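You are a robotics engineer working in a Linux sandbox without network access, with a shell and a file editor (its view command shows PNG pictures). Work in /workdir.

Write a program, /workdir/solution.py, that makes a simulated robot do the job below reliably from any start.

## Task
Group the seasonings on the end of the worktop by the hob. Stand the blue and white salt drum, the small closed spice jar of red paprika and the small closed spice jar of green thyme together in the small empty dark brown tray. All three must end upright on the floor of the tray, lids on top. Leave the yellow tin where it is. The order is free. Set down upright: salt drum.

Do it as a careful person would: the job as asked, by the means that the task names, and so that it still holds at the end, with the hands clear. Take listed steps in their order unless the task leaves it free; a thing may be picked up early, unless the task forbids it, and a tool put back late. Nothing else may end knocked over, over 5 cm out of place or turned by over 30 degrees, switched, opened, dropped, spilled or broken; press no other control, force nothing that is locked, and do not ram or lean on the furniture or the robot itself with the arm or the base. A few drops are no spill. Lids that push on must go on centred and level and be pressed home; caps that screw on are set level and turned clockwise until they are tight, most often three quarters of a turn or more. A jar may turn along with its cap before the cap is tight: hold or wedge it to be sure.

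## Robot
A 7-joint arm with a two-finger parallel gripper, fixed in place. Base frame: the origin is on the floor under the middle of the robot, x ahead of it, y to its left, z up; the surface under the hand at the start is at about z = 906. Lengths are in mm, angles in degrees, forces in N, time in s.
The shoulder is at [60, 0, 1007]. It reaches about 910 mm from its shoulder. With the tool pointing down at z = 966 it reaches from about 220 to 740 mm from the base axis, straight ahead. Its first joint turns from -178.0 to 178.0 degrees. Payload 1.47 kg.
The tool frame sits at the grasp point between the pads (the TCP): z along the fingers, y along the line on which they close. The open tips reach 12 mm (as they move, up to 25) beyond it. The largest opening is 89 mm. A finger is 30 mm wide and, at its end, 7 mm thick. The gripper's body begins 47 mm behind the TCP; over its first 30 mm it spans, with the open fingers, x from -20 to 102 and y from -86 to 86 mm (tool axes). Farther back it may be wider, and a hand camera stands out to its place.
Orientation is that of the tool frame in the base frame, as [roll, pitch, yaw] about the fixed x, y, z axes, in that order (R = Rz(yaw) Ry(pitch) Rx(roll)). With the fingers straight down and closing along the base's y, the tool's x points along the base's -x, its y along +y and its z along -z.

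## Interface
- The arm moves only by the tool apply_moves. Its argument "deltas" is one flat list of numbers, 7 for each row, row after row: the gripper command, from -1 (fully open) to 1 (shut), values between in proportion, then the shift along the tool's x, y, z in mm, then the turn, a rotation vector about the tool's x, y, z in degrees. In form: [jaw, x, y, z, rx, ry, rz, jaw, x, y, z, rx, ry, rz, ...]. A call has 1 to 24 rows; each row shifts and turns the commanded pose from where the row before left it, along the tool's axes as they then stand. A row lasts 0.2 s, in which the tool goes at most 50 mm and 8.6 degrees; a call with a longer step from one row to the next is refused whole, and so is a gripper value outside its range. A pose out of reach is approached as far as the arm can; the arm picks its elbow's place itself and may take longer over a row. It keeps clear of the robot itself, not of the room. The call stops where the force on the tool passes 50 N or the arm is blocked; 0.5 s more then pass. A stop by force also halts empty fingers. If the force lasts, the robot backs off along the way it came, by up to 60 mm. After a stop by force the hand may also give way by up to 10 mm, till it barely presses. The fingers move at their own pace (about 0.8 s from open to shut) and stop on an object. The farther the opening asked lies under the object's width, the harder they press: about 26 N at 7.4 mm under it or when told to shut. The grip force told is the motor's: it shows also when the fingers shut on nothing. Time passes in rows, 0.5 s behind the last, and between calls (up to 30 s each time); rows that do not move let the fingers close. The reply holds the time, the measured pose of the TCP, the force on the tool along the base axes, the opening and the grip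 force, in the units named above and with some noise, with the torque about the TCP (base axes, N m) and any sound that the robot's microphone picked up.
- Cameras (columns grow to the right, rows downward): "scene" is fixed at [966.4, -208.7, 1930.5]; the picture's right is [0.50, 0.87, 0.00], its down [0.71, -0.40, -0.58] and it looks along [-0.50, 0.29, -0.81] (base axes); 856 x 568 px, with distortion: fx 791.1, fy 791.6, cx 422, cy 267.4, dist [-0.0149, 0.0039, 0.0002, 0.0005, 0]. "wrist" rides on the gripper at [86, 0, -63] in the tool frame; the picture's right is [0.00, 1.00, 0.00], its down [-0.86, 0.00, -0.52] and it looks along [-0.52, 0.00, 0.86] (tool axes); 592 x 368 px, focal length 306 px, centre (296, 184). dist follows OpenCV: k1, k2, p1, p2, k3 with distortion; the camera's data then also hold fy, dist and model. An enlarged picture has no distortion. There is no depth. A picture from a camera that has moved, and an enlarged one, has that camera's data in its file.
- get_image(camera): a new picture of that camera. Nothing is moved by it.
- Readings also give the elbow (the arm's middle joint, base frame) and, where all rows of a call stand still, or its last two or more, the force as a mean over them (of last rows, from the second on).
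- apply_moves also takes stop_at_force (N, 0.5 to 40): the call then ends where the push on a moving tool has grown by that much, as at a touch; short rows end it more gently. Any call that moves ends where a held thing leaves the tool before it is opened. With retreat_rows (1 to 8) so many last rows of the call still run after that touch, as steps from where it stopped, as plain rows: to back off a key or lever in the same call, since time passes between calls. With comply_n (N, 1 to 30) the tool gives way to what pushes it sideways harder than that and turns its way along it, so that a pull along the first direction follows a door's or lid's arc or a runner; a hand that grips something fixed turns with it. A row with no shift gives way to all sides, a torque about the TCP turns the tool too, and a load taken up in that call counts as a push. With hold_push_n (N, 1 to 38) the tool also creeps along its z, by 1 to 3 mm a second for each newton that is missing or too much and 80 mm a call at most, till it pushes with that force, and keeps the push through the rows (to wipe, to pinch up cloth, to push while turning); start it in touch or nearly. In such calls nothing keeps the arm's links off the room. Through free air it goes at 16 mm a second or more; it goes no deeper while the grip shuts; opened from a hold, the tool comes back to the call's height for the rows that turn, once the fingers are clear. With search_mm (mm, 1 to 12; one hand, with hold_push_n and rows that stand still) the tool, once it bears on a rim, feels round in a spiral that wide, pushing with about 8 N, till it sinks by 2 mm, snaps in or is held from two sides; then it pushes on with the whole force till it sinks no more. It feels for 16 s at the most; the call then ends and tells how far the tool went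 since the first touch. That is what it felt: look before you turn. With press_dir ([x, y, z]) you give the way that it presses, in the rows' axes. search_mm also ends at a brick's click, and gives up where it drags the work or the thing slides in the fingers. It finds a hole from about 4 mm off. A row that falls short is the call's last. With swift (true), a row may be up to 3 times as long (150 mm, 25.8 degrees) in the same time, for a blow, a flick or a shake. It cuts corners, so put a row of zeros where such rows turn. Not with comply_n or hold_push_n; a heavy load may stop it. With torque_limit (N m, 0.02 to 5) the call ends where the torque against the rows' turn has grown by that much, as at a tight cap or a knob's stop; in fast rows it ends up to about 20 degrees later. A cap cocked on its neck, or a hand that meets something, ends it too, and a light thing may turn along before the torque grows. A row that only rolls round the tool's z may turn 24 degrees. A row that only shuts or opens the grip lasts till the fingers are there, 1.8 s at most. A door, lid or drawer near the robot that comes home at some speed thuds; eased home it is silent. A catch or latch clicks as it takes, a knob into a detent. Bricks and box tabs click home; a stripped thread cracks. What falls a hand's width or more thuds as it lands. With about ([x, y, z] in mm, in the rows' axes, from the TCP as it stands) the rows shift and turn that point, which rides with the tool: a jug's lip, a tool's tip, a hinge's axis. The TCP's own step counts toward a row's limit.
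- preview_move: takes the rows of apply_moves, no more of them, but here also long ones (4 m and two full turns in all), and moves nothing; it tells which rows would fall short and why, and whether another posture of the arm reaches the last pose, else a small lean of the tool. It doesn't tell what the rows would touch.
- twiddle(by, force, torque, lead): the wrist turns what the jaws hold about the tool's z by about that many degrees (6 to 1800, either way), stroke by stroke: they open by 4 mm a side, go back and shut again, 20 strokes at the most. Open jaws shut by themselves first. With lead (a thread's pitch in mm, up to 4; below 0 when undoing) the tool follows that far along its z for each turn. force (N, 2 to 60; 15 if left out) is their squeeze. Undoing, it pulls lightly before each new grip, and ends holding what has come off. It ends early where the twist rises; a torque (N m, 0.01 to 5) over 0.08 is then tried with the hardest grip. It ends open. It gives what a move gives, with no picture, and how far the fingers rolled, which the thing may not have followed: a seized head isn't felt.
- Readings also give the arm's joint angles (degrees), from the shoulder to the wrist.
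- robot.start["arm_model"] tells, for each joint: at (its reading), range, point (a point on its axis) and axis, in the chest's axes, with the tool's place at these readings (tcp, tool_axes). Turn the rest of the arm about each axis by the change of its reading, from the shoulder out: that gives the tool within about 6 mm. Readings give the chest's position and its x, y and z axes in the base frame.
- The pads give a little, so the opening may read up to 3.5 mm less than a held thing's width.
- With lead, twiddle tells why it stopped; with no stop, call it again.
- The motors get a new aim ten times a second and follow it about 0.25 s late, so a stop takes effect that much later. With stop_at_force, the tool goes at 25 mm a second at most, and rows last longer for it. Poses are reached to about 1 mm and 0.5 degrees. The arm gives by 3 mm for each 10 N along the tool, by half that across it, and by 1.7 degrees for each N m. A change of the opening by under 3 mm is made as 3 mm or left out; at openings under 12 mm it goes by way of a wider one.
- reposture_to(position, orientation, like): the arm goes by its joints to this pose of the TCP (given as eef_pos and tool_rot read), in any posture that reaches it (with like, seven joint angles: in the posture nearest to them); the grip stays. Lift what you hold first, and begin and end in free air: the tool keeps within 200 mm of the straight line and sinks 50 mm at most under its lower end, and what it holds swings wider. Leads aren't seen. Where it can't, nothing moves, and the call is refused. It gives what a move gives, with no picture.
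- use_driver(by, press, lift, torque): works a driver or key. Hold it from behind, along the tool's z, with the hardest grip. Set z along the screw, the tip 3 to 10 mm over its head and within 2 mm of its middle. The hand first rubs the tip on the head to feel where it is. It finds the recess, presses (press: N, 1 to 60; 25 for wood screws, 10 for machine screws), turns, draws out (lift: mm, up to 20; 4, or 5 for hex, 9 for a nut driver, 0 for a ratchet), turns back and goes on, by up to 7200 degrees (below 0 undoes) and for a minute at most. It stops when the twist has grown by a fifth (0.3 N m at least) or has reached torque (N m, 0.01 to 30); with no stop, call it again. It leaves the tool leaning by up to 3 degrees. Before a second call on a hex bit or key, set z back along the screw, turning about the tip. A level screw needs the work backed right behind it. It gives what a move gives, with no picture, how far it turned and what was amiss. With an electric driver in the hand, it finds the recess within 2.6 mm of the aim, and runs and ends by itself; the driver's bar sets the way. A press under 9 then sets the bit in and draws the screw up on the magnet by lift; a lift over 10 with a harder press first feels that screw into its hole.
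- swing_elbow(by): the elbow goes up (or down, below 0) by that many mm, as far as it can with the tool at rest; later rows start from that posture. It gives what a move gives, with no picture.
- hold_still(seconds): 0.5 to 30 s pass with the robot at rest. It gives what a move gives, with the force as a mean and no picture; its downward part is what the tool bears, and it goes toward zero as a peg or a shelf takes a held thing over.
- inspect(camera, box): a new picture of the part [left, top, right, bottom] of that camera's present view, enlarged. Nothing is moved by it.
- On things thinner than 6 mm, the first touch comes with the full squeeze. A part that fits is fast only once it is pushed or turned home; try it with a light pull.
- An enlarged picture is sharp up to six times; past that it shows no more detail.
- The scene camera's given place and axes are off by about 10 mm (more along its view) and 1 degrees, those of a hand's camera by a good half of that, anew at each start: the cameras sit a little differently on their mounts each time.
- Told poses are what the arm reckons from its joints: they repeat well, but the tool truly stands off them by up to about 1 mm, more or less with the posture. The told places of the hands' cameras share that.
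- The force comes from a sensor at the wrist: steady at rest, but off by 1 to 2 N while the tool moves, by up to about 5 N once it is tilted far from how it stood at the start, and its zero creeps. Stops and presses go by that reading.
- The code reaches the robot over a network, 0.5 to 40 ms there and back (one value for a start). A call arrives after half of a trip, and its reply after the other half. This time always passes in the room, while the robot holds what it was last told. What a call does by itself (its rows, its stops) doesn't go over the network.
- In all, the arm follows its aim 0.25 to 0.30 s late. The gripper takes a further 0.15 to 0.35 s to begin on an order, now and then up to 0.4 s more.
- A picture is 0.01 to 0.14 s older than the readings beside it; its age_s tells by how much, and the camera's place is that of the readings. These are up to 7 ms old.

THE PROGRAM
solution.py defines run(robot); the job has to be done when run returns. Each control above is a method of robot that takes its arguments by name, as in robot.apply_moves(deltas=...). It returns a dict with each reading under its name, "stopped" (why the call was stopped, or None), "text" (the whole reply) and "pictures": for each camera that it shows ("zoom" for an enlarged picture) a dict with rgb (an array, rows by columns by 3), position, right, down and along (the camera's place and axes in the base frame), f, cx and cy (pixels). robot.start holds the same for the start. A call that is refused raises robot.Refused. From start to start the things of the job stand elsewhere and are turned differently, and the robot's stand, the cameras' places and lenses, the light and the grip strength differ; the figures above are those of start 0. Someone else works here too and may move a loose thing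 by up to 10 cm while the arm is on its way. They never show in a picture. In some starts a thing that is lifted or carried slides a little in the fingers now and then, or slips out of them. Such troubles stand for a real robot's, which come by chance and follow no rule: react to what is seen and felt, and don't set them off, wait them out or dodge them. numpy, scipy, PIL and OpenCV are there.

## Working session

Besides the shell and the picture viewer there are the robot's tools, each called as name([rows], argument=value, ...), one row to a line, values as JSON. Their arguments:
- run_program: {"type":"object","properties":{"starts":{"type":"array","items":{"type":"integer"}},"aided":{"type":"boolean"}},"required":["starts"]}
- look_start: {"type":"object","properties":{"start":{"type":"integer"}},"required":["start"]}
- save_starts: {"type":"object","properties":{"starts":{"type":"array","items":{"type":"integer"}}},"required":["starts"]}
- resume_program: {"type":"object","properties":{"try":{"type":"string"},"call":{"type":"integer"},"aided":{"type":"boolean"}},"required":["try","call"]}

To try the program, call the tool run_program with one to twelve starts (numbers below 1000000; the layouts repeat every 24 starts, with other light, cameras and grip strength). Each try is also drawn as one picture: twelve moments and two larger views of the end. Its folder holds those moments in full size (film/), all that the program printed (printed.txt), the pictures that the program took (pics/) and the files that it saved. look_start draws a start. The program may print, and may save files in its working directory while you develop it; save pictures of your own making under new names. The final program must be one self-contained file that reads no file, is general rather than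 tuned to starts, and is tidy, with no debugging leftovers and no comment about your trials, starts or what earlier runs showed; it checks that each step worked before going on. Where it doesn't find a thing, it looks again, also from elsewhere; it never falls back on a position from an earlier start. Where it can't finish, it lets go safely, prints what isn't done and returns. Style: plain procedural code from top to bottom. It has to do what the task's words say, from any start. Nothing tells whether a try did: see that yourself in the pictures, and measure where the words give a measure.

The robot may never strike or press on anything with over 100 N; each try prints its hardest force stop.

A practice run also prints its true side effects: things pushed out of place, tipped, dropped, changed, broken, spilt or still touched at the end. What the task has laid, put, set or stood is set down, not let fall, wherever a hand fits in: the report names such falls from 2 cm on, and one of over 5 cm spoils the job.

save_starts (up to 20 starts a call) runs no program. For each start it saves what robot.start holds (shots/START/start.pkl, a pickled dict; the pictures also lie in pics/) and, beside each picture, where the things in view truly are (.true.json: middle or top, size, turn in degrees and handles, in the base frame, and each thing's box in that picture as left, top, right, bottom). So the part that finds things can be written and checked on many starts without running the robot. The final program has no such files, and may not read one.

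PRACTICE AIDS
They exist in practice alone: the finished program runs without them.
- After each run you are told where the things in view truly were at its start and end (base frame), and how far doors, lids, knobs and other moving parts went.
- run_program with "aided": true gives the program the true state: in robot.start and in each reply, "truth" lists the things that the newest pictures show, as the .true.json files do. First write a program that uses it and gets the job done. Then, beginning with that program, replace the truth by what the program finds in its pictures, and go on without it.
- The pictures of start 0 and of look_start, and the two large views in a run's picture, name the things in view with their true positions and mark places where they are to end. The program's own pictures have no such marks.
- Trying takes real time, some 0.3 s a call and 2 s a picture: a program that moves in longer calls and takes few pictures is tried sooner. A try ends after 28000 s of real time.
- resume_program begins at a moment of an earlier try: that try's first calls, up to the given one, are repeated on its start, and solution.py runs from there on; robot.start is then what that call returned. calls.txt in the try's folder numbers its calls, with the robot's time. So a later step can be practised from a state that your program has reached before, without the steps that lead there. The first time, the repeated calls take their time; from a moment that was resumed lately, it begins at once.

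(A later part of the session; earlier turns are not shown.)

run_program(starts=[102,103,104,105,106,107,108,109,110,111,112,113], aided=true)

```text
start 102: the program ran to its end; ended at 692 s after 390 calls; force stops 0; side effects: none; picture: runs/010_start102/film.png
truly, at the start (base frame, mm): blue salt drum middle [330.0, -738.0, 962.0], turned 174.0 degrees; condiment tray top [445.0, -357.0, 904.0], turned -168.0 degrees; paprika spice jar middle [466.0, -230.0, 947.0], turned 27.0 degrees; thyme spice jar middle [501.0, -528.0, 947.0], turned 96.0 degrees; condiment tray middle [445.0, -357.0, 912.0], turned -168.0 degrees; yellow chicory tin middle [320.0, -600.0, 975.0], turned 130.0 degrees; front left ring knob middle [615.0, -335.0, 922.0], turned to 0.0 degrees (shut 0.0, open 160.0); back right ring knob middle [615.0, -415.0, 922.0], turned to 0.0 degrees (shut 0.0, open 160.0); front right ring knob middle [615.0, -255.0, 922.0], turned to 0.0 degrees (shut 0.0, open 160.0); back left ring knob middle [615.0, -495.0, 922.0], turned to 0.0 degrees (shut 0.0, open 160.0); knotted bread bag middle [85.0, -630.0, 900.0], turned 180.0 degrees; black cutlery tray middle [0.0, -375.0, 842.0], turned 180.0 degrees; table fork middle [0.0, -371.0, 826.0], turned -180.0 degrees; white coarse salt tub middle [525.0, -680.0, 931.0], turned -80.0 degrees; hob spark button middle [615.0, -572.0, 907.0], slid to -0.0 (shut 0.0, open 2.0); table fork middle [0.0, -457.0, 826.0], turned -180.0 degrees
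truly, at the end (base frame, mm): blue salt drum middle [356.0, -708.0, 962.0], turned 170.0 degrees; condiment tray top [445.0, -357.0, 904.0], turned -168.0 degrees; paprika spice jar middle [461.0, -321.0, 951.0], turned 36.0 degrees; thyme spice jar middle [414.0, -320.0, 951.0], turned 99.0 degrees; condiment tray middle [445.0, -357.0, 912.0], turned -168.0 degrees
truly, parts that move: front left ring knob turns from 0 (shut) to 160 (open) degrees: 0 at the start, 0 to 0 on the way, 0 at the end; back right ring knob turns from 0 (shut) to 160 (open) degrees: 0 at the start, 0 to 0 on the way, 0 at the end; front right ring knob turns from 0 (shut) to 160 (open) degrees: 0 at the start, 0 to 0 on the way, 0 at the end; back left ring knob turns from 0 (shut) to 160 (open) degrees: 0 at the start, 0 to 0 on the way, 0 at the end; hob spark button slides from 0 (shut) to 2 (open) mm: -0 at the start, -0 to -0 on the way, -0 at the end; moka pot lid turns from 0 (shut) to 100 (open) degrees: -0 at the start, -0 to -0 on the way, -0 at the end; candle drawer slides from 0 (shut) to 384 (open) mm: 0 at the start, 0 to 0 on the way, 0 at the end

start 103: the program ran to its end; ended at 188 s after 111 calls; force stops 0; side effects: none; picture: runs/010_start103/film.png
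truly, at the start (base frame, mm): blue salt drum middle [317.0, 600.0, 962.0], turned 75.0 degrees; condiment tray top [153.0, 440.0, 904.0], turned -125.0 degrees; paprika spice jar middle [301.0, 516.0, 947.0], turned 91.0 degrees; thyme spice jar middle [80.0, 676.0, 947.0], turned -90.0 degrees; moka pot lid middle [-160.0, 405.0, 1122.0], turned to -0.0 degrees (shut 0.0, open 100.0); moka pot top middle [-137.0, 405.0, 1068.0], turned 0.0 degrees; moka pot boiler middle [-160.0, 405.0, 980.0], turned 0.0 degrees; front right ring knob middle [-15.0, 355.0, 922.0], turned to 0.0 degrees (shut 0.0, open 160.0); front left ring knob middle [-15.0, 435.0, 922.0], turned to 0.0 degrees (shut 0.0, open 160.0); back right ring knob middle [-15.0, 515.0, 922.0], turned to 0.0 degrees (shut 0.0, open 160.0); back left ring knob middle [-15.0, 595.0, 922.0], turned to 0.0 degrees (shut 0.0, open 160.0); condiment tray middle [153.0, 440.0, 912.0], turned -125.0 degrees; hob spark button middle [-15.0, 672.0, 907.0], slid to -0.0 (shut 0.0, open 2.0)
truly, at the end (base frame, mm): blue salt drum middle [172.0, 419.0, 966.0], turned 94.0 degrees; paprika spice jar middle [105.0, 446.0, 951.0], turned 87.0 degrees; thyme spice jar middle [143.0, 479.0, 951.0], turned -108.0 degrees; condiment tray middle [153.0, 440.0, 912.0], turned -125.0 degrees; yellow chicory tin middle [280.0, 726.0, 975.0], turned -50.0 degrees
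truly, parts that move: moka pot lid turns from 0 (shut) to 100 (open) degrees: -0 at the start, -0 to -0 on the way, -0 at the end; front right ring knob turns from 0 (shut) to 160 (open) degrees: 0 at the start, 0 to 0 on the way, 0 at the end; front left ring knob turns from 0 (shut) to 160 (open) degrees: 0 at the start, 0 to 0 on the way, 0 at the end; back right ring knob turns from 0 (shut) to 160 (open) degrees: 0 at the start, 0 to 0 on the way, 0 at the end; back left ring knob turns from 0 (shut) to 160 (open) degrees: 0 at the start, 0 to 0 on the way, 0 at the end; hob spark button slides from 0 (shut) to 2 (open) mm: -0 at the start, -0 to -0 on the way, -0 at the end; candle drawer slides from 0 (shut) to 384 (open) mm: 0 at the start, 0 to 0 on the way, 0 at the end

start 104: the program ran to its end; ended at 326 s after 196 calls; force stops 0; side effects: none; picture: runs/010_start104/film.png
truly, at the start (base frame, mm): blue salt drum middle [645.0, 120.0, 962.0], turned 63.0 degrees; condiment tray top [423.0, 183.0, 904.0], turned -45.0 degrees; paprika spice jar middle [474.0, 86.0, 947.0], turned 135.0 degrees; thyme spice jar middle [522.0, 338.0, 947.0], turned -135.0 degrees; condiment tray middle [423.0, 183.0, 912.0], turned -45.0 degrees; front right ring knob middle [346.0, 297.0, 922.0], turned to 0.0 degrees (shut 0.0, open 160.0)
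truly, at the end (base frame, mm): blue salt drum middle [438.0, 201.0, 966.0], turned 22.0 degrees; condiment tray top [423.0, 183.0, 904.0], turned -45.0 degrees; paprika spice jar middle [409.0, 137.0, 951.0], turned 136.0 degrees; thyme spice jar middle [368.0, 173.0, 951.0], turned -135.0 degrees; moka pot lid middle [279.0, 435.0, 1122.0], turned to -0.0 degrees (shut 0.0, open 100.0); moka pot top middle [295.0, 419.0, 1068.0], turned -45.0 degrees; condiment tray middle [423.0, 183.0, 912.0], turned -45.0 degrees; front right ring knob middle [346.0, 297.0, 922.0], turned to 0.0 degrees (shut 0.0, open 160.0); front left ring knob middle [403.0, 354.0, 922.0], turned to 0.0 degrees (shut 0.0, open 160.0); yellow chicory tin middle [699.0, 232.0, 975.0], turned -95.0 degrees; back right ring knob middle [460.0, 410.0, 922.0], turned to 0.0 degrees (shut 0.0, open 160.0); moka pot boiler middle [279.0, 435.0, 980.0], turned -45.0 degrees; back left ring knob middle [516.0, 467.0, 922.0], turned to 0.0 degrees (shut 0.0, open 160.0)
truly, parts that move: front right ring knob turns from 0 (shut) to 160 (open) degrees: 0 at the start, 0 to 0 on the way, 0 at the end; moka pot lid turns from 0 (shut) to 100 (open) degrees: -0 at the start, -0 to -0 on the way, -0 at the end; front left ring knob turns from 0 (shut) to 160 (open) degrees: 0 at the start, 0 to 0 on the way, 0 at the end; back right ring knob turns from 0 (shut) to 160 (open) degrees: 0 at the start, 0 to 0 on the way, 0 at the end; back left ring knob turns from 0 (shut) to 160 (open) degrees: 0 at the start, 0 to 0 on the way, 0 at the end; candle drawer slides from 0 (shut) to 384 (open) mm: 0 at the start, 0 to 0 on the way, 0 at the end; hob spark button slides from 0 (shut) to 2 (open) mm: -0 at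 the start, -0 to -0 on the way, -0 at the end

start 105: the program ran to its end; ended at 233 s after 145 calls; force stops 0; side effects: none; picture: runs/010_start105/film.png
truly, at the start (base frame, mm): blue salt drum middle [672.0, 171.0, 962.0], turned -85.0 degrees; condiment tray top [408.0, 111.0, 904.0], turned -47.0 degrees; paprika spice jar middle [565.0, 64.0, 947.0], turned -137.0 degrees; thyme spice jar middle [554.0, 441.0, 947.0], turned -135.0 degrees; condiment tray middle [408.0, 111.0, 912.0], turned -47.0 degrees; front right ring knob middle [276.0, 297.0, 922.0], turned to 0.0 degrees (shut 0.0, open 160.0); front left ring knob middle [332.0, 354.0, 922.0], turned to 0.0 degrees (shut 0.0, open 160.0); back right ring knob middle [389.0, 410.0, 922.0], turned to 0.0 degrees (shut 0.0, open 160.0); back left ring knob middle [445.0, 467.0, 922.0], turned to 0.0 degrees (shut 0.0, open 160.0); candle drawer middle [503.0, 213.0, 779.0], slid to 0.0 (shut 0.0, open 384.0); yellow chicory tin middle [731.0, 335.0, 975.0], turned -95.0 degrees; hob spark button middle [500.0, 521.0, 907.0], slid to -0.0 (shut 0.0, open 2.0)
truly, at the end (base frame, mm): blue salt drum middle [432.0, 126.0, 966.0], turned -85.0 degrees; condiment tray top [408.0, 111.0, 904.0], turned -47.0 degrees; paprika spice jar middle [392.0, 66.0, 951.0], turned -135.0 degrees; thyme spice jar middle [368.0, 108.0, 951.0], turned -135.0 degrees; condiment tray middle [408.0, 111.0, 912.0], turned -47.0 degrees; yellow chicory tin middle [731.0, 335.0, 975.0], turned -95.0 degrees; front right ring knob middle [276.0, 297.0, 922.0], turned to 0.0 degrees (shut 0.0, open 160.0); front left ring knob middle [332.0, 354.0, 922.0], turned to 0.0 degrees (shut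 0.0, open 160.0); back right ring knob middle [389.0, 410.0, 922.0], turned to 0.0 degrees (shut 0.0, open 160.0); moka pot lid middle [209.0, 435.0, 1122.0], turned to -0.0 degrees (shut 0.0, open 100.0)
truly, parts that move: front right ring knob turns from 0 (shut) to 160 (open) degrees: 0 at the start, 0 to 0 on the way, 0 at the end; front left ring knob turns from 0 (shut) to 160 (open) degrees: 0 at the start, 0 to 0 on the way, 0 at the end; back right ring knob turns from 0 (shut) to 160 (open) degrees: 0 at the start, 0 to 0 on the way, 0 at the end; back left ring knob turns from 0 (shut) to 160 (open) degrees: 0 at the start, 0 to 0 on the way, 0 at the end; candle drawer slides from 0 (shut) to 384 (open) mm: 0 at the start, 0 to 0 on the way, 0 at the end; hob spark button slides from 0 (shut) to 2 (open) mm: -0 at the start, -0 to -0 on the way, -0 at the end; moka pot lid turns from 0 (shut) to 100 (open) degrees: -0 at the start, -0 to -0 on the way, -0 at the end

start 106: the program ran to its end; ended at 234 s after 139 calls; force stops 0; side effects: none; picture: runs/010_start106/film.png
truly, at the start (base frame, mm): blue salt drum middle [652.0, 146.0, 962.0], turned -140.0 degrees; condiment tray top [446.0, 169.0, 904.0], turned 28.0 degrees; paprika spice jar middle [550.0, 84.0, 947.0], turned -135.0 degrees; thyme spice jar middle [557.0, 373.0, 947.0], turned -135.0 degrees; moka pot lid middle [244.0, 400.0, 1122.0], turned to -0.0 degrees (shut 0.0, open 100.0); moka pot top middle [260.0, 384.0, 1068.0], turned -45.0 degrees; moka pot boiler middle [244.0, 400.0, 980.0], turned -45.0 degrees; front left ring knob middle [368.0, 318.0, 922.0], turned to 0.0 degrees (shut 0.0, open 160.0); front right ring knob middle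 [311.0, 262.0, 922.0], turned to 0.0 degrees (shut 0.0, open 160.0); back right ring knob middle [424.0, 375.0, 922.0], turned to 0.0 degrees (shut 0.0, open 160.0); back left ring knob middle [481.0, 431.0, 922.0], turned to 0.0 degrees (shut 0.0, open 160.0); condiment tray middle [446.0, 169.0, 912.0], turned 28.0 degrees; hob spark button middle [535.0, 486.0, 907.0], slid to -0.0 (shut 0.0, open 2.0)
truly, at the end (base frame, mm): blue salt drum middle [456.0, 150.0, 966.0], turned -140.0 degrees; paprika spice jar middle [405.0, 197.0, 951.0], turned -135.0 degrees; thyme spice jar middle [449.0, 220.0, 951.0], turned -128.0 degrees; condiment tray middle [446.0, 169.0, 912.0], turned 28.0 degrees; front right ring knob middle [311.0, 262.0, 922.0], turned to 0.0 degrees (shut 0.0, open 160.0); yellow chicory tin middle [734.0, 267.0, 975.0], turned -95.0 degrees; front left ring knob middle [368.0, 318.0, 922.0], turned to 0.0 degrees (shut 0.0, open 160.0)
truly, parts that move: moka pot lid turns from 0 (shut) to 100 (open) degrees: -0 at the start, -0 to -0 on the way, -0 at the end; front left ring knob turns from 0 (shut) to 160 (open) degrees: 0 at the start, 0 to 0 on the way, 0 at the end; front right ring knob turns from 0 (shut) to 160 (open) degrees: 0 at the start, 0 to 0 on the way, 0 at the end; back right ring knob turns from 0 (shut) to 160 (open) degrees: 0 at the start, 0 to 0 on the way, 0 at the end; back left ring knob turns from 0 (shut) to 160 (open) degrees: 0 at the start, 0 to 0 on the way, 0 at the end; hob spark button slides from 0 (shut) to 2 (open) mm: -0 at the start, -0 to -0 on the way, -0 at the end; candle drawer slides from 0 (shut) to 384 (open) mm: 0 at the start, 0 to 0 on the way, 0 at the end

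start 107: the program ran to its end; ended at 176 s after 107 calls; force stops 0; side effects: none; picture: runs/010_start107/film.png
truly, at the start (base frame, mm): blue salt drum middle [665.0, 146.0, 962.0], turned -25.0 degrees; condiment tray top [479.0, 242.0, 904.0], turned 134.0 degrees; paprika spice jar middle [498.0, 61.0, 947.0], turned 151.0 degrees; thyme spice jar middle [576.0, 201.0, 947.0], turned 50.0 degrees
truly, at the end (base frame, mm): blue salt drum middle [495.0, 259.0, 966.0], turned -46.0 degrees; condiment tray top [479.0, 242.0, 904.0], turned 134.0 degrees; paprika spice jar middle [431.0, 230.0, 951.0], turned 151.0 degrees; thyme spice jar middle [464.0, 196.0, 951.0], turned 50.0 degrees; moka pot lid middle [279.0, 435.0, 1122.0], turned to -0.0 degrees (shut 0.0, open 100.0); moka pot top middle [295.0, 419.0, 1068.0], turned -45.0 degrees; condiment tray middle [479.0, 242.0, 912.0], turned 134.0 degrees; front right ring knob middle [346.0, 297.0, 922.0], turned to 0.0 degrees (shut 0.0, open 160.0); front left ring knob middle [403.0, 354.0, 922.0], turned to 0.0 degrees (shut 0.0, open 160.0); back right ring knob middle [460.0, 410.0, 922.0], turned to 0.0 degrees (shut 0.0, open 160.0); moka pot boiler middle [279.0, 435.0, 980.0], turned -45.0 degrees; back left ring knob middle [516.0, 467.0, 922.0], turned to 0.0 degrees (shut 0.0, open 160.0); yellow chicory tin middle [766.0, 209.0, 975.0], turned -95.0 degrees
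truly, parts that move: front right ring knob turns from 0 (shut) to 160 (open) degrees: 0 at the start, 0 to 0 on the way, 0 at the end; front left ring knob turns from 0 (shut) to 160 (open) degrees: 0 at the start, 0 to 0 on the way, 0 at the end; moka pot lid turns from 0 (shut) to 100 (open) degrees: -0 at the start, -0 to -0 on the way, -0 at the end; back right ring knob turns from 0 (shut) to 160 (open) degrees: 0 at the start, 0 to 0 on the way, 0 at the end; back left ring knob turns from 0 (shut) to 160 (open) degrees: 0 at the start, 0 to 0 on the way, 0 at the end; candle drawer slides from 0 (shut) to 384 (open) mm: 0 at the start, 0 to 0 on the way, 0 at the end; hob spark button slides from 0 (shut) to 2 (open) mm: -0 at the start, -0 to -0 on the way, -0 at the end

start 108: the program ran to its end; ended at 180 s after 113 calls; force stops 0; side effects: none; picture: runs/010_start108/film.png
truly, at the start (base frame, mm): blue salt drum middle [608.0, 119.0, 962.0], turned -157.0 degrees; condiment tray top [412.0, 182.0, 904.0], turned -120.0 degrees; paprika spice jar middle [512.0, 96.0, 947.0], turned -135.0 degrees; thyme spice jar middle [546.0, 419.0, 947.0], turned -43.0 degrees; condiment tray middle [412.0, 182.0, 912.0], turned -120.0 degrees
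truly, at the end (base frame, mm): blue salt drum middle [432.0, 167.0, 966.0], turned -156.0 degrees; condiment tray top [412.0, 182.0, 904.0], turned -120.0 degrees; paprika spice jar middle [361.0, 183.0, 951.0], turned -136.0 degrees; thyme spice jar middle [388.0, 224.0, 951.0], turned -93.0 degrees; moka pot lid middle [279.0, 435.0, 1122.0], turned to -0.0 degrees (shut 0.0, open 100.0); moka pot top middle [295.0, 419.0, 1068.0], turned -45.0 degrees; condiment tray middle [412.0, 182.0, 912.0], turned -120.0 degrees; front right ring knob middle [346.0, 297.0, 922.0], turned to 0.0 degrees (shut 0.0, open 160.0); front left ring knob middle [403.0, 354.0, 922.0], turned to 0.0 degrees (shut 0.0, open 160.0); yellow chicory tin middle [696.0, 280.0, 975.0], turned -95.0 degrees; back right ring knob middle [460.0, 410.0, 922.0], turned to 0.0 degrees (shut 0.0, open 160.0); moka pot boiler middle [279.0, 435.0, 980.0], turned -45.0 degrees; back left ring knob middle [516.0, 467.0, 922.0], turned to 0.0 degrees (shut 0.0, open 160.0)
truly, parts that move: front right ring knob turns from 0 (shut) to 160 (open) degrees: 0 at the start, 0 to 0 on the way, 0 at the end; front left ring knob turns from 0 (shut) to 160 (open) degrees: 0 at the start, 0 to 0 on the way, 0 at the end; moka pot lid turns from 0 (shut) to 100 (open) degrees: -0 at the start, -0 to -0 on the way, -0 at the end; back right ring knob turns from 0 (shut) to 160 (open) degrees: 0 at the start, 0 to 0 on the way, 0 at the end; back left ring knob turns from 0 (shut) to 160 (open) degrees: 0 at the start, 0 to 0 on the way, 0 at the end; candle drawer slides from 0 (shut) to 384 (open) mm: 0 at the start, 0 to 0 on the way, 0 at the end; hob spark button slides from 0 (shut) to 2 (open) mm: -0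 at the start, -0 to -0 on the way, -0 at the end

start 109: the program ran to its end; ended at 160 s after 98 calls; force stops 0; side effects: none; picture: runs/010_start109/film.png
truly, at the start (base frame, mm): blue salt drum middle [620.0, 163.0, 962.0], turned -108.0 degrees; condiment tray top [424.0, 213.0, 904.0], turned -66.0 degrees; paprika spice jar middle [633.0, 60.0, 947.0], turned -52.0 degrees; thyme spice jar middle [648.0, 302.0, 947.0], turned -135.0 degrees; moka pot lid middle [279.0, 435.0, 1122.0], turned to -0.0 degrees (shut 0.0, open 100.0); moka pot top middle [295.0, 419.0, 1068.0], turned -45.0 degrees; moka pot boiler middle [279.0, 435.0, 980.0], turned -45.0 degrees; front right ring knob middle [346.0, 297.0, 922.0], turned to 0.0 degrees (shut 0.0, open 160.0); front left ring knob middle [403.0, 354.0, 922.0], turned to 0.0 degrees (shut 0.0, open 160.0); back right ring knob middle [460.0, 410.0, 922.0], turned to 0.0 degrees (shut 0.0, open 160.0); condiment tray middle [424.0, 213.0, 912.0], turned -66.0 degrees; back left ring knob middle [516.0, 467.0, 922.0], turned to 0.0 degrees (shut 0.0, open 160.0); hob spark button middle [571.0, 521.0, 907.0], slid to -0.0 (shut 0.0, open 2.0)
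truly, at the end (base frame, mm): blue salt drum middle [620.0, 163.0, 962.0], turned -108.0 degrees; condiment tray top [424.0, 213.0, 904.0], turned -66.0 degrees; paprika spice jar middle [394.0, 175.0, 951.0], turned -51.0 degrees; thyme spice jar middle [649.0, 301.0, 947.0], turned -140.0 degrees; yellow chicory tin middle [749.0, 227.0, 975.0], turned -95.0 degrees; back left ring knob middle [516.0, 467.0, 922.0], turned to 0.0 degrees (shut 0.0, open 160.0); back right ring knob middle [460.0, 410.0, 922.0], turned to 0.0 degrees (shut 0.0, open 160.0); condiment tray middle [424.0, 213.0, 912.0], turned -66.0 degrees; white coarse salt tub middle [711.0, 534.0, 931.0], turned 55.0 degrees; front left ring knob middle [403.0, 354.0, 922.0], turned to 0.0 degrees (shut 0.0, open 160.0); candle drawer middle [574.0, 213.0, 779.0], slid to 0.0 (shut 0.0, open 384.0); front right ring knob middle [346.0, 297.0, 922.0], turned to 0.0 degrees (shut 0.0, open 160.0); knotted bread bag middle [986.0, 188.0, 900.0], turned -45.0 degrees; moka pot top middle [295.0, 419.0, 1068.0], turned -45.0 degrees; moka pot lid middle [279.0, 435.0, 1122.0], turned to -0.0 degrees (shut 0.0, open 100.0); moka pot boiler middle [279.0, 435.0, 980.0], turned -45.0 degrees
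truly, parts that move: moka pot lid turns from 0 (shut) to 100 (open) degrees: -0 at the start, -0 to -0 on the way, -0 at the end; front right ring knob turns from 0 (shut) to 160 (open) degrees: 0 at the start, 0 to 0 on the way, 0 at the end; front left ring knob turns from 0 (shut) to 160 (open) degrees: 0 at the start, 0 to 0 on the way, 0 at the end; back right ring knob turns from 0 (shut) to 160 (open) degrees: 0 at the start, 0 to 0 on the way, 0 at the end; back left ring knob turns from 0 (shut) to 160 (open) degrees: 0 at the start, 0 to 0 on the way, 0 at the end; hob spark button slides from 0 (shut) to 2 (open) mm: -0 at the start, -0 to -0 on the way, -0 at the end; candle drawer slides from 0 (shut) to 384 (open) mm: 0 at the start, 0 to 0 on the way, 0 at the end

start 110: the program ran to its end; ended at 221 s after 124 calls; force stops 0; side effects: none; picture: runs/010_start110/film.png
truly, at the start (base frame, mm): blue salt drum middle [771.0, 152.0, 962.0], turned 80.0 degrees; condiment tray top [556.0, 197.0, 904.0], turned 63.0 degrees; paprika spice jar middle [651.0, 114.0, 947.0], turned -135.0 degrees; thyme spice jar middle [658.0, 404.0, 947.0], turned -135.0 degrees; front right ring knob middle [382.0, 262.0, 922.0], turned to 0.0 degrees (shut 0.0, open 160.0); moka pot lid middle [315.0, 400.0, 1122.0], turned to -0.0 degrees (shut 0.0, open 100.0); moka pot top middle [330.0, 384.0, 1068.0], turned -45.0 degrees; condiment tray middle [556.0, 197.0, 912.0], turned 63.0 degrees; front left ring knob middle [438.0, 318.0, 922.0], turned to 0.0 degrees (shut 0.0, open 160.0); moka pot boiler middle [315.0, 400.0, 980.0], turned -45.0 degrees; back right ring knob middle [495.0, 375.0, 922.0], turned to 0.0 degrees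 (shut 0.0, open 160.0); back left ring knob middle [551.0, 431.0, 922.0], turned to 0.0 degrees (shut 0.0, open 160.0)
truly, at the end (base frame, mm): blue salt drum middle [576.0, 190.0, 966.0], turned 70.0 degrees; paprika spice jar middle [506.0, 196.0, 951.0], turned -135.0 degrees; thyme spice jar middle [526.0, 240.0, 951.0], turned -135.0 degrees; condiment tray middle [556.0, 197.0, 912.0], turned 63.0 degrees; yellow chicory tin middle [835.0, 298.0, 975.0], turned -95.0 degrees
truly, parts that move: front right ring knob turns from 0 (shut) to 160 (open) degrees: 0 at the start, 0 to 0 on the way, 0 at the end; moka pot lid turns from 0 (shut) to 100 (open) degrees: -0 at the start, -0 to -0 on the way, -0 at the end; front left ring knob turns from 0 (shut) to 160 (open) degrees: 0 at the start, 0 to 0 on the way, 0 at the end; back right ring knob turns from 0 (shut) to 160 (open) degrees: 0 at the start, 0 to 0 on the way, 0 at the end; back left ring knob turns from 0 (shut) to 160 (open) degrees: 0 at the start, 0 to 0 on the way, 0 at the end; hob spark button slides from 0 (shut) to 2 (open) mm: -0 at the start, -0 to -0 on the way, -0 at the end

start 111: the program ran to its end; ended at 292 s after 161 calls; force stops 0; side effects: none; picture: runs/010_start111/film.png
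truly, at the start (base frame, mm): blue salt drum middle [699.0, 285.0, 962.0], turned -130.0 degrees; condiment tray top [479.0, 59.0, 904.0], turned 27.0 degrees; paprika spice jar middle [596.0, -50.0, 947.0], turned 9.0 degrees; thyme spice jar middle [554.0, 235.0, 947.0], turned 133.0 degrees; condiment tray middle [479.0, 59.0, 912.0], turned 27.0 degrees; front right ring knob middle [346.0, 226.0, 922.0], turned to 0.0 degrees (shut 0.0, open 160.0); front left ring knob middle [403.0, 283.0, 922.0], turned to 0.0 degrees (shut 0.0, open 160.0); moka pot lid middle [279.0, 364.0, 1122.0], turned to -0.0 degrees (shut 0.0, open 100.0); moka pot top middle [295.0, 348.0, 1068.0], turned -45.0 degrees; back right ring knob middle [460.0, 339.0, 922.0], turned to 0.0 degrees (shut 0.0, open 160.0); moka pot boiler middle [279.0, 364.0, 980.0], turned -45.0 degrees; yellow chicory tin middle [757.0, 148.0, 975.0], turned -95.0 degrees; candle drawer middle [574.0, 142.0, 779.0], slid to 0.0 (shut 0.0, open 384.0)
truly, at the end (base frame, mm): blue salt drum middle [468.0, 76.0, 966.0], turned -138.0 degrees; paprika spice jar middle [478.0, 9.0, 951.0], turned 9.0 degrees; thyme spice jar middle [520.0, 34.0, 951.0], turned 168.0 degrees; yellow chicory tin middle [757.0, 148.0, 975.0], turned -95.0 degrees; condiment tray middle [479.0, 59.0, 912.0], turned 27.0 degrees; knotted bread bag middle [986.0, 117.0, 900.0], turned -45.0 degrees
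truly, parts that move: front right ring knob turns from 0 (shut) to 160 (open) degrees: 0 at the start, 0 to 0 on the way, 0 at the end; front left ring knob turns from 0 (shut) to 160 (open) degrees: 0 at the start, 0 to 0 on the way, 0 at the end; moka pot lid turns from 0 (shut) to 100 (open) degrees: -0 at the start, -0 to -0 on the way, -0 at the end; back right ring knob turns from 0 (shut) to 160 (open) degrees: 0 at the start, 0 to 0 on the way, 0 at the end; candle drawer slides from 0 (shut) to 384 (open) mm: 0 at the start, 0 to 0 on the way, 0 at the end; back left ring knob turns from 0 (shut) to 160 (open) degrees: 0 at the start, 0 to 0 on the way, 0 at the end; hob spark button slides from 0 (shut) to 2 (open) mm: -0 at the start, -0 to -0 on the way, -0 at the end

start 112: the program ran to its end; ended at 244 s after 149 calls; force stops 0; side effects: none; picture: runs/010_start112/film.png
truly, at the start (base frame, mm): blue salt drum middle [589.0, 309.0, 962.0], turned -92.0 degrees; condiment tray top [421.0, 190.0, 904.0], turned -84.0 degrees; paprika spice jar middle [607.0, 141.0, 947.0], turned -135.0 degrees; thyme spice jar middle [614.0, 431.0, 947.0], turned -135.0 degrees; moka pot lid middle [244.0, 400.0, 1122.0], turned to -0.0 degrees (shut 0.0, open 100.0); moka pot top middle [260.0, 384.0, 1068.0], turned -45.0 degrees; front right ring knob middle [311.0, 262.0, 922.0], turned to 0.0 degrees (shut 0.0, open 160.0); condiment tray middle [421.0, 190.0, 912.0], turned -84.0 degrees; front left ring knob middle [368.0, 318.0, 922.0], turned to 0.0 degrees (shut 0.0, open 160.0); moka pot boiler middle [244.0, 400.0, 980.0], turned -45.0 degrees; back right ring knob middle [424.0, 375.0, 922.0], turned to 0.0 degrees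 (shut 0.0, open 160.0); back left ring knob middle [481.0, 431.0, 922.0], turned to 0.0 degrees (shut 0.0, open 160.0)
truly, at the end (base frame, mm): blue salt drum middle [446.0, 195.0, 966.0], turned -90.0 degrees; paprika spice jar middle [381.0, 165.0, 951.0], turned -135.0 degrees; thyme spice jar middle [377.0, 211.0, 951.0], turned -66.0 degrees; yellow chicory tin middle [791.0, 325.0, 975.0], turned -95.0 degrees; condiment tray middle [421.0, 190.0, 912.0], turned -84.0 degrees; knotted bread bag middle [951.0, 152.0, 900.0], turned -45.0 degrees
truly, parts that move: moka pot lid turns from 0 (shut) to 100 (open) degrees: -0 at the start, -0 to -0 on the way, -0 at the end; front right ring knob turns from 0 (shut) to 160 (open) degrees: 0 at the start, 0 to 0 on the way, 0 at the end; front left ring knob turns from 0 (shut) to 160 (open) degrees: 0 at the start, 0 to 0 on the way, 0 at the end; back right ring knob turns from 0 (shut) to 160 (open) degrees: 0 at the start, 0 to 0 on the way, 0 at the end; back left ring knob turns from 0 (shut) to 160 (open) degrees: 0 at the start, 0 to 0 on the way, 0 at the end; hob spark button slides from 0 (shut) to 2 (open) mm: -0 at the start, -0 to -0 on the way, -0 at the end; candle drawer slides from 0 (shut) to 384 (open) mm: 0 at the start, 0 to 0 on the way, 0 at the end

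start 113: the program ran to its end; ended at 867 s after 505 calls; force stops 0; side effects: salt drum tipped; salt drum was dropped, not set down; picture: runs/010_start113/film.png
truly, at the start (base frame, mm): blue salt drum middle [623.0, 118.0, 962.0], turned 155.0 degrees; condiment tray top [368.0, 156.0, 904.0], turned 51.0 degrees; paprika spice jar middle [493.0, 19.0, 947.0], turned -57.0 degrees; thyme spice jar middle [539.0, 296.0, 947.0], turned -135.0 degrees; moka pot lid middle [244.0, 400.0, 1122.0], turned to -0.0 degrees (shut 0.0, open 100.0); moka pot top middle [260.0, 384.0, 1068.0], turned -45.0 degrees; moka pot boiler middle [244.0, 400.0, 980.0], turned -45.0 degrees; front left ring knob middle [368.0, 318.0, 922.0], turned to 0.0 degrees (shut 0.0, open 160.0); front right ring knob middle [311.0, 262.0, 922.0], turned to 0.0 degrees (shut 0.0, open 160.0); back right ring knob middle [424.0, 375.0, 922.0], turned to 0.0 degrees (shut 0.0, open 160.0); back left ring knob middle [481.0, 431.0, 922.0], turned to 0.0 degrees (shut 0.0, open 160.0); condiment tray middle [368.0, 156.0, 912.0], turned 51.0 degrees; hob spark button middle [535.0, 486.0, 907.0], slid to -0.0 (shut 0.0, open 2.0)
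truly, at the end (base frame, mm): blue salt drum middle [561.0, 202.0, 935.0], turned 112.0 degrees; condiment tray top [368.0, 156.0, 904.0], turned 51.0 degrees; paprika spice jar middle [320.0, 166.0, 951.0], turned -54.0 degrees; thyme spice jar middle [353.0, 203.0, 951.0], turned -165.0 degrees; yellow chicory tin middle [716.0, 190.0, 975.0], turned -95.0 degrees; condiment tray middle [368.0, 156.0, 912.0], turned 51.0 degrees; knotted bread bag middle [951.0, 152.0, 900.0], turned -45.0 degrees
truly, parts that move: moka pot lid turns from 0 (shut) to 100 (open) degrees: -0 at the start, -0 to -0 on the way, -0 at the end; front left ring knob turns from 0 (shut) to 160 (open) degrees: 0 at the start, 0 to 0 on the way, 0 at the end; front right ring knob turns from 0 (shut) to 160 (open) degrees: 0 at the start, 0 to 0 on the way, 0 at the end; back right ring knob turns from 0 (shut) to 160 (open) degrees: 0 at the start, 0 to 0 on the way, 0 at the end; back left ring knob turns from 0 (shut) to 160 (open) degrees: 0 at the start, 0 to 0 on the way, 0 at the end; hob spark button slides from 0 (shut) to 2 (open) mm: -0 at the start, -0 to -0 on the way, -0 at the end; candle drawer slides from 0 (shut) to 384 (open) mm: 0 at the start, 0 to 0 on the way, 0 at the end
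```

```bash
cd /workdir && cat > sh.sh <<'EOF'
#!/bin/sh
# brief log
r=$1; shift
for s in "$@"; do echo "=== $s"; grep -v "  review [0-9]*  \|^worktop" runs/${r}_start$s/out.txt | sed 's/ mount.*//; s/^\(survey [0-9.]* look [0-9]* missing \[\]\) [^,]*\[[-0-9.]*,[-0-9.]*\]\( [a-z]*\[[-0-9.]*,[-0-9.]*\]\)* tra/\1 tra/; s/stopped in row \([0-9]*\).*as the tool got/row \1/; s/  */ /g' | cut -c1-190; done
EOF
chmod +x sh.sh; ./sh.sh 010 102 109 113
```

```text
=== 102
survey 27.4 look 4 missing [] tra[-1.0,-1.3,-0.2]
PLAN 27.4 paprika tray 7 [ 0. 0. 18. 0.] [ 466. -230. 965. -60. 0.] [ 412. -320. 969. -60. 0.] 0.7
 SLIDE 8 37.19629749447904 35.6 pap[-0.3,-0.5,-6.5]
Letting go and looking again: the paprika has slipped in the fingers.
 touch -6.0 [0.1, -0.1, 0.4] 35.6
survey 91.7 look 13 missing [] tra[-0.0,-1.5,-0.2]
PLAN 91.7 paprika tray 8 [ 0. 0. 18. 0.] [ 466. -232. 965. -110. 0.] [ 459. -311. 969. -110. 0.] 0.6
 touch 0.2 [0.1, 0.1, -0.2] 39.6
PLAN 128.4 thyme tray 19 [ 2. 0. 7. -12.] [ 500. -531. 955. -190. -12.] [ 412. -322. 959. -180. -12.] 1.3
 touch 0.1 [-0.1, 0.6, 0.7] 39.6
PLAN 171.7 salt tray 33 [-34. 0. 38. 42.] [ 328. -743. 1013. -50. 42.] [ 451. -381. 1017. -70. 42.] 4.2
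 STOP apply_moves stopped in row 7: the held thing left the tool; the commanded pose is now the measured one 197.6 [383.1, -686.4, 1054.7] [0.1, -0.7, -0.8] 54.8
Letting go and looking again: a move was stopped by a touch.
survey 234.5 look 43 missing [] tra[-0.4,-2.8,0.6]
PLAN 234.5 thyme aside 15 [ 2. 0. 7. -12.] [ 411. -321. 959. -150. -12.] [ 384. -231. 955. -150. -12.] 4.4
 touch 0.5 [-0.4, 0.7, 0.0] 40.0
PLAN 278.3 thyme tray 14 [ 2. 0. 7. -12.] [ 384. -231. 955. -150. -12.] [ 413. -323. 959. -150. -12.] 1.3
 touch 0.5 [-0.3, 0.7, 0.4] 40.0
PLAN 310.7 paprika aside 16 [ 2. 0. 7. -12.] [ 459. -309. 959. -150. -12.] [ 464. -211. 955. -150. -12.] 4.5
 touch -0.2 [-0.1, 0.6, 0.3] 39.6
PLAN 347.7 paprika tray 18 [ 2. 0. 7. -12.] [ 463. -211. 955. -180. -12.] [ 459. -312. 959. -180. -12.] 1.6
 touch 2.8 [0.3, 0.4, 0.4] 39.6
PLAN 382.2 thyme aside 19 [ 2. 0. 7. -12.] [ 412. -324. 959. -180. -12.] [ 384. -231. 955. -180. -12.] 5.9
 review 84 MOVED tin[-2.4,-3.3] tub[-0.4,-4.3] sal[-2.0,-4.2] pap[-0.8,-1.7] thy[6.5,0.4] tra[-1.2,-2.8,0.2] 0.1
survey 431.7 look 88 missing [] tra[-0.8,-0.9,-0.1]
PLAN 431.7 thyme aside 24 [-2. 0. 7. 12.] [ 413. -323. 959. 0. 12.] [ 323. -351. 955. 0. 12.] 7.1
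 touch 0.2 [0.3, 0.3, 0.6] 39.6
PLAN 474.3 thyme tray 17 [-2. 0. 7. 12.] [ 324. -351. 955. 0. 12.] [ 412. -321. 959. -0. 12.] 1.7
 SLIDE 101 21.5 39.6 thy[-1.3,-0.9,-1.0]
Letting go and looking again: the thyme has slipped in the fingers.
 touch -1.2 [-0.2, 0.5, 0.4] 39.6
survey 526.8 look 106 missing [] tra[-0.9,-1.6,-0.0]
PLAN 526.8 thyme tray 17 [ 2. 0. 7. -12.] [ 324. -353. 955. -180. -12.] [ 412. -321. 959. -180. -12.] 1.5
 touch 0.4 [-0.4, 0.6, 0.2] 39.6
PLAN 564.9 paprika aside 21 [ 2. 0. 7. -12.] [ 458. -313. 959. -180. -12.] [ 464. -211. 955. -180. -12.] 4.9
 touch -0.5 [-0.4, 0.2, 0.2] 39.6
PLAN 604.1 paprika tray 17 [ 2. 0. 7. -12.] [ 464. -212. 955. -180. -12.] [ 459. -312. 959. -180. -12.] 1.6
 touch 0.9 [-0.5, 1.1, 0.8] 39.6
survey 662.0 look 136 missing [] tra[-0.7,-1.1,-0.2]
survey 692.4 look 140 missing [] tra[-0.4,-2.1,0.7]
Not done: not seen standing in the tray: salt.
END 692.4 532
=== 109
survey 37.3 look 4 missing [] tra[1.8,-0.1,-0.4]
PLAN 37.3 paprika tray 10 [ 0. 0. 18. 0.] [634. 58. 965. 50. 0.] [395. 173. 969. 50. 0.] 1.6
 touch 0.2 [-0.4, 0.0, 0.3] 39.6
PLAN 85.4 thyme tray 20 [-2. 0. 7. 12.] [650. 300. 955. 100. 12.] [375. 217. 959. 100. 12.] 1.5
 SLIDE 19 34.5 38.4 thy[1.0,-1.9,-1.3]
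Letting go and looking again: the thyme has slipped in the fingers.
 touch -1.1 [-0.7, 0.0, 0.1] 38.4
Letting go and looking again: there is no clear way for the hand.
Letting go and looking again: there is no clear way for the hand.
Letting go and looking again: there is no clear way for the hand.
Letting go and looking again: there is no clear way for the hand.
Letting go and looking again: there is no clear way for the hand.
Letting go and looking again: there is no clear way for the hand.
Letting go and looking again: there is no clear way for the hand.
Letting go and looking again: there is no clear way for the hand.
Letting go and looking again: there is no clear way for the hand.
Letting go and looking again: there is no clear way for the hand.
Letting go and looking again: there is no clear way for the hand.
Not done: not seen standing in the tray: thyme, salt.
END 160.2 120
=== 113
survey 28.1 look 4 missing [] tra[-0.1,0.3,-0.6]
PLAN 28.1 paprika tray 8 [ 0. 0. 18. 0.] [ 493. 19. 965. -120. 0.] [ 319. 166. 969. -120. 0.] 0.7
 SLIDE 8 18.5 39.5 pap[-0.2,-0.9,-0.2]
Letting go and looking again: the paprika has slipped in the fingers.
 touch 0.3 [0.2, 0.5, 0.4] 39.5
survey 86.4 look 13 missing [] tra[0.0,0.5,-0.6]
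PLAN 86.4 paprika tray 8 [ 0. 0. 18. 0.] [493. 19. 965. 150. 0.] [319. 166. 969. 150. 0.] 0.7
 touch 0.0 [-0.3, 0.0, 0.1] 39.5
PLAN 130.7 thyme tray 17 [ 2. 0. 7. -12.] [539. 295. 955. 60. -12.] [351. 201. 959. 60. -12.] 1.4
 SLIDE 30 15.0 40.0 thy[-0.6,-1.1,-14.5]
 touch -13.9 [0.2, 0.3, -0.2] 40.0
PLAN 174.8 salt tray 7 [ 0. 0. 22. 0.] [623. 117. 985. -10. 0.] [385. 139. 989. -30. 0.] 0.1
 review 36 MOVED tin[-1.0,-1.5] tub[0.4,-1.7] sal[-1.6,-1.0] pap[1.4,-1.1] thy[-0.6,-2.1] tra[0.5,-1.1,-0.6] 0.1
PLAN 181.7 salt tray 5 [ 0. 0. 22. 0.] [566. 196. 985. -40. 0.] [385. 139. 989. -30. 0.] 0.1
 SLIDE 40 42.48107224991975 69.2 sal[-0.2,1.0,-0.4]
Letting go and looking again: the salt has slipped in the fingers.
 touch 0.0 [0.4, -0.3, -4.2] 69.2
survey 227.2 look 45 missing [] tra[0.6,0.3,-0.4]
PLAN 227.2 salt tray 5 [ 0. 0. 22. 0.] [567. 194. 985. 130. 0.] [384. 140. 989. 130. 0.] 0.1
 SLIDE 49 35.29973807077329 67.5 sal[0.6,0.4,-31.5]
Letting go and looking again: the salt has slipped in the fingers.
While letting go: the salt did not touch down.
survey 286.4 look 54 missing [] tra[0.6,0.2,-0.4]
PLAN 286.4 salt tray 6 [ 0. 0. 22. 0.] [565. 192. 985. 160. 0.] [384. 140. 989. 150. 0.] 0.1
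 SLIDE 58 39.938946188983664 68.9 sal[2.6,0.6,-0.4]
Letting go and looking again: the salt has slipped in the fingers.
 touch 0.1 [0.5, 0.6, -4.2] 68.9
survey 347.5 look 63 missing [] tra[0.4,0.4,-0.6]
PLAN 347.5 salt tray 6 [ 0. 0. 22. 0.] [564. 190. 985. 100. 0.] [384. 140. 989. 130. 0.] 0.1
 SLIDE 67 35.31873811987202 68.0 sal[0.4,-0.8,-31.3]
Letting go and looking again: the salt has slipped in the fingers.
While letting go: the salt did not touch down.
survey 407.5 look 72 missing [] tra[0.5,0.2,-0.4]
PLAN 407.5 salt tray 6 [ 0. 0. 22. 0.] [564. 190. 985. 70. 0.] [384. 140. 989. 130. 0.] 0.1
 SLIDE 76 35.5402013886827 67.5 sal[0.5,-0.8,-32.4]
Letting go and looking again: the salt has slipped in the fingers.
While letting go: the salt did not touch down.
survey 466.2 look 81 missing [] tra[0.4,0.6,-0.5]
PLAN 466.2 salt tray 6 [ 0. 0. 22. 0.] [564. 191. 985. 40. 0.] [384. 140. 989. -30. 0.] 0.2
 SLIDE 86 35.76056945030848 67.5 sal[-0.7,-0.1,-29.3]
Letting go and looking again: the salt has slipped in the fingers.
 touch -5.0 [0.4, 0.4, -5.3] 67.5
survey 523.0 look 91 missing [] tin[-0.3,-1.5] tub[0.7,-1.2] sal[0.1,-0.9,88.7,90.0] pap[-0.0,-0.5] thy[-0.2,-0.3] tra[0.6,0.4,-0.5]
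PLAN 523.0 thyme aside 17 [ 2. 0. 7. -12.] [351. 203. 959. 40. -12.] [442. 237. 955. 20. -12.] 4.3
 SLIDE 95 14.5 39.5 thy[0.1,-1.0,-13.6]
Letting go and looking again: there is no clear way for the hand.
 touch -14.6 [0.1, 0.5, 0.2] 39.5
survey 596.9 look 100 missing [] tin[-0.3,-1.7] tub[0.8,-1.3] sal[0.1,-1.1,88.8,90.0] pap[-0.0,-0.7] thy[-0.5,-0.4] tra[0.5,0.2,-0.5]
PLAN 596.9 paprika aside 19 [ 2. 0. 7. -12.] [318. 165. 959. 30. -12.] [485. 81. 955. 30. -12.] 4.0
 touch 0.1 [0.5, -0.2, 0.5] 39.5
PLAN 643.9 paprika aside 4 [-2. 0. 7. 12.] [485. 81. 955. 10. 12.] [527. 11. 955. 10. 12.] 0.9
 SLIDE 119 39.5 35.6 pap[1.5,-1.1,2.6]
Letting go and looking again: the paprika has slipped in the fingers.
 touch 3.0 [0.4, 0.2, 0.5] 35.6
survey 697.3 look 124 missing [] tin[-0.2,-1.6] tub[0.8,-1.3] sal[0.2,-1.0,88.8,90.0] pap[-0.3,-0.6] thy[-0.4,-0.1] tra[0.6,0.1,-0.7]
PLAN 697.3 thyme aside 11 [ 0. 0. 18. 0.] [352. 202. 969. 100. 0.] [442. 238. 965. 110. 0.] 1.9
 touch 0.3 [-0.1, -0.2, 0.5] 40.0
PLAN 734.8 paprika tray 8 [ 0. 0. 18. 0.] [504. 48. 965. 100. 0.] [320. 166. 969. 100. 0.] 1.1
 touch 0.3 [0.2, 0.3, 0.0] 39.5
PLAN 771.7 thyme tray 19 [-2. 0. 7. 12.] [442. 237. 955. 100. 12.] [351. 201. 959. 60. 12.] 2.1
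 SLIDE 152 6.5 39.5 thy[-0.8,-1.5,-1.1]
 touch -0.9 [0.3, 0.6, 0.1] 39.5
survey 835.5 look 158 missing [] tin[-0.2,-1.9] tub[1.0,-1.7] sal[0.3,-1.2,88.9,90.0] pap[-0.5,-0.1] thy[-0.4,-0.6] tra[0.7,-0.1,-0.6]
survey 866.9 look 162 missing [] tin[-0.2,-1.4] tub[1.1,-0.8] sal[0.1,-0.9,88.3,90.0] pap[-0.7,0.0] thy[-0.5,-0.4] tra[0.5,0.3,-0.6]
Not done: not seen standing in the tray: salt.
END 866.9 669
```

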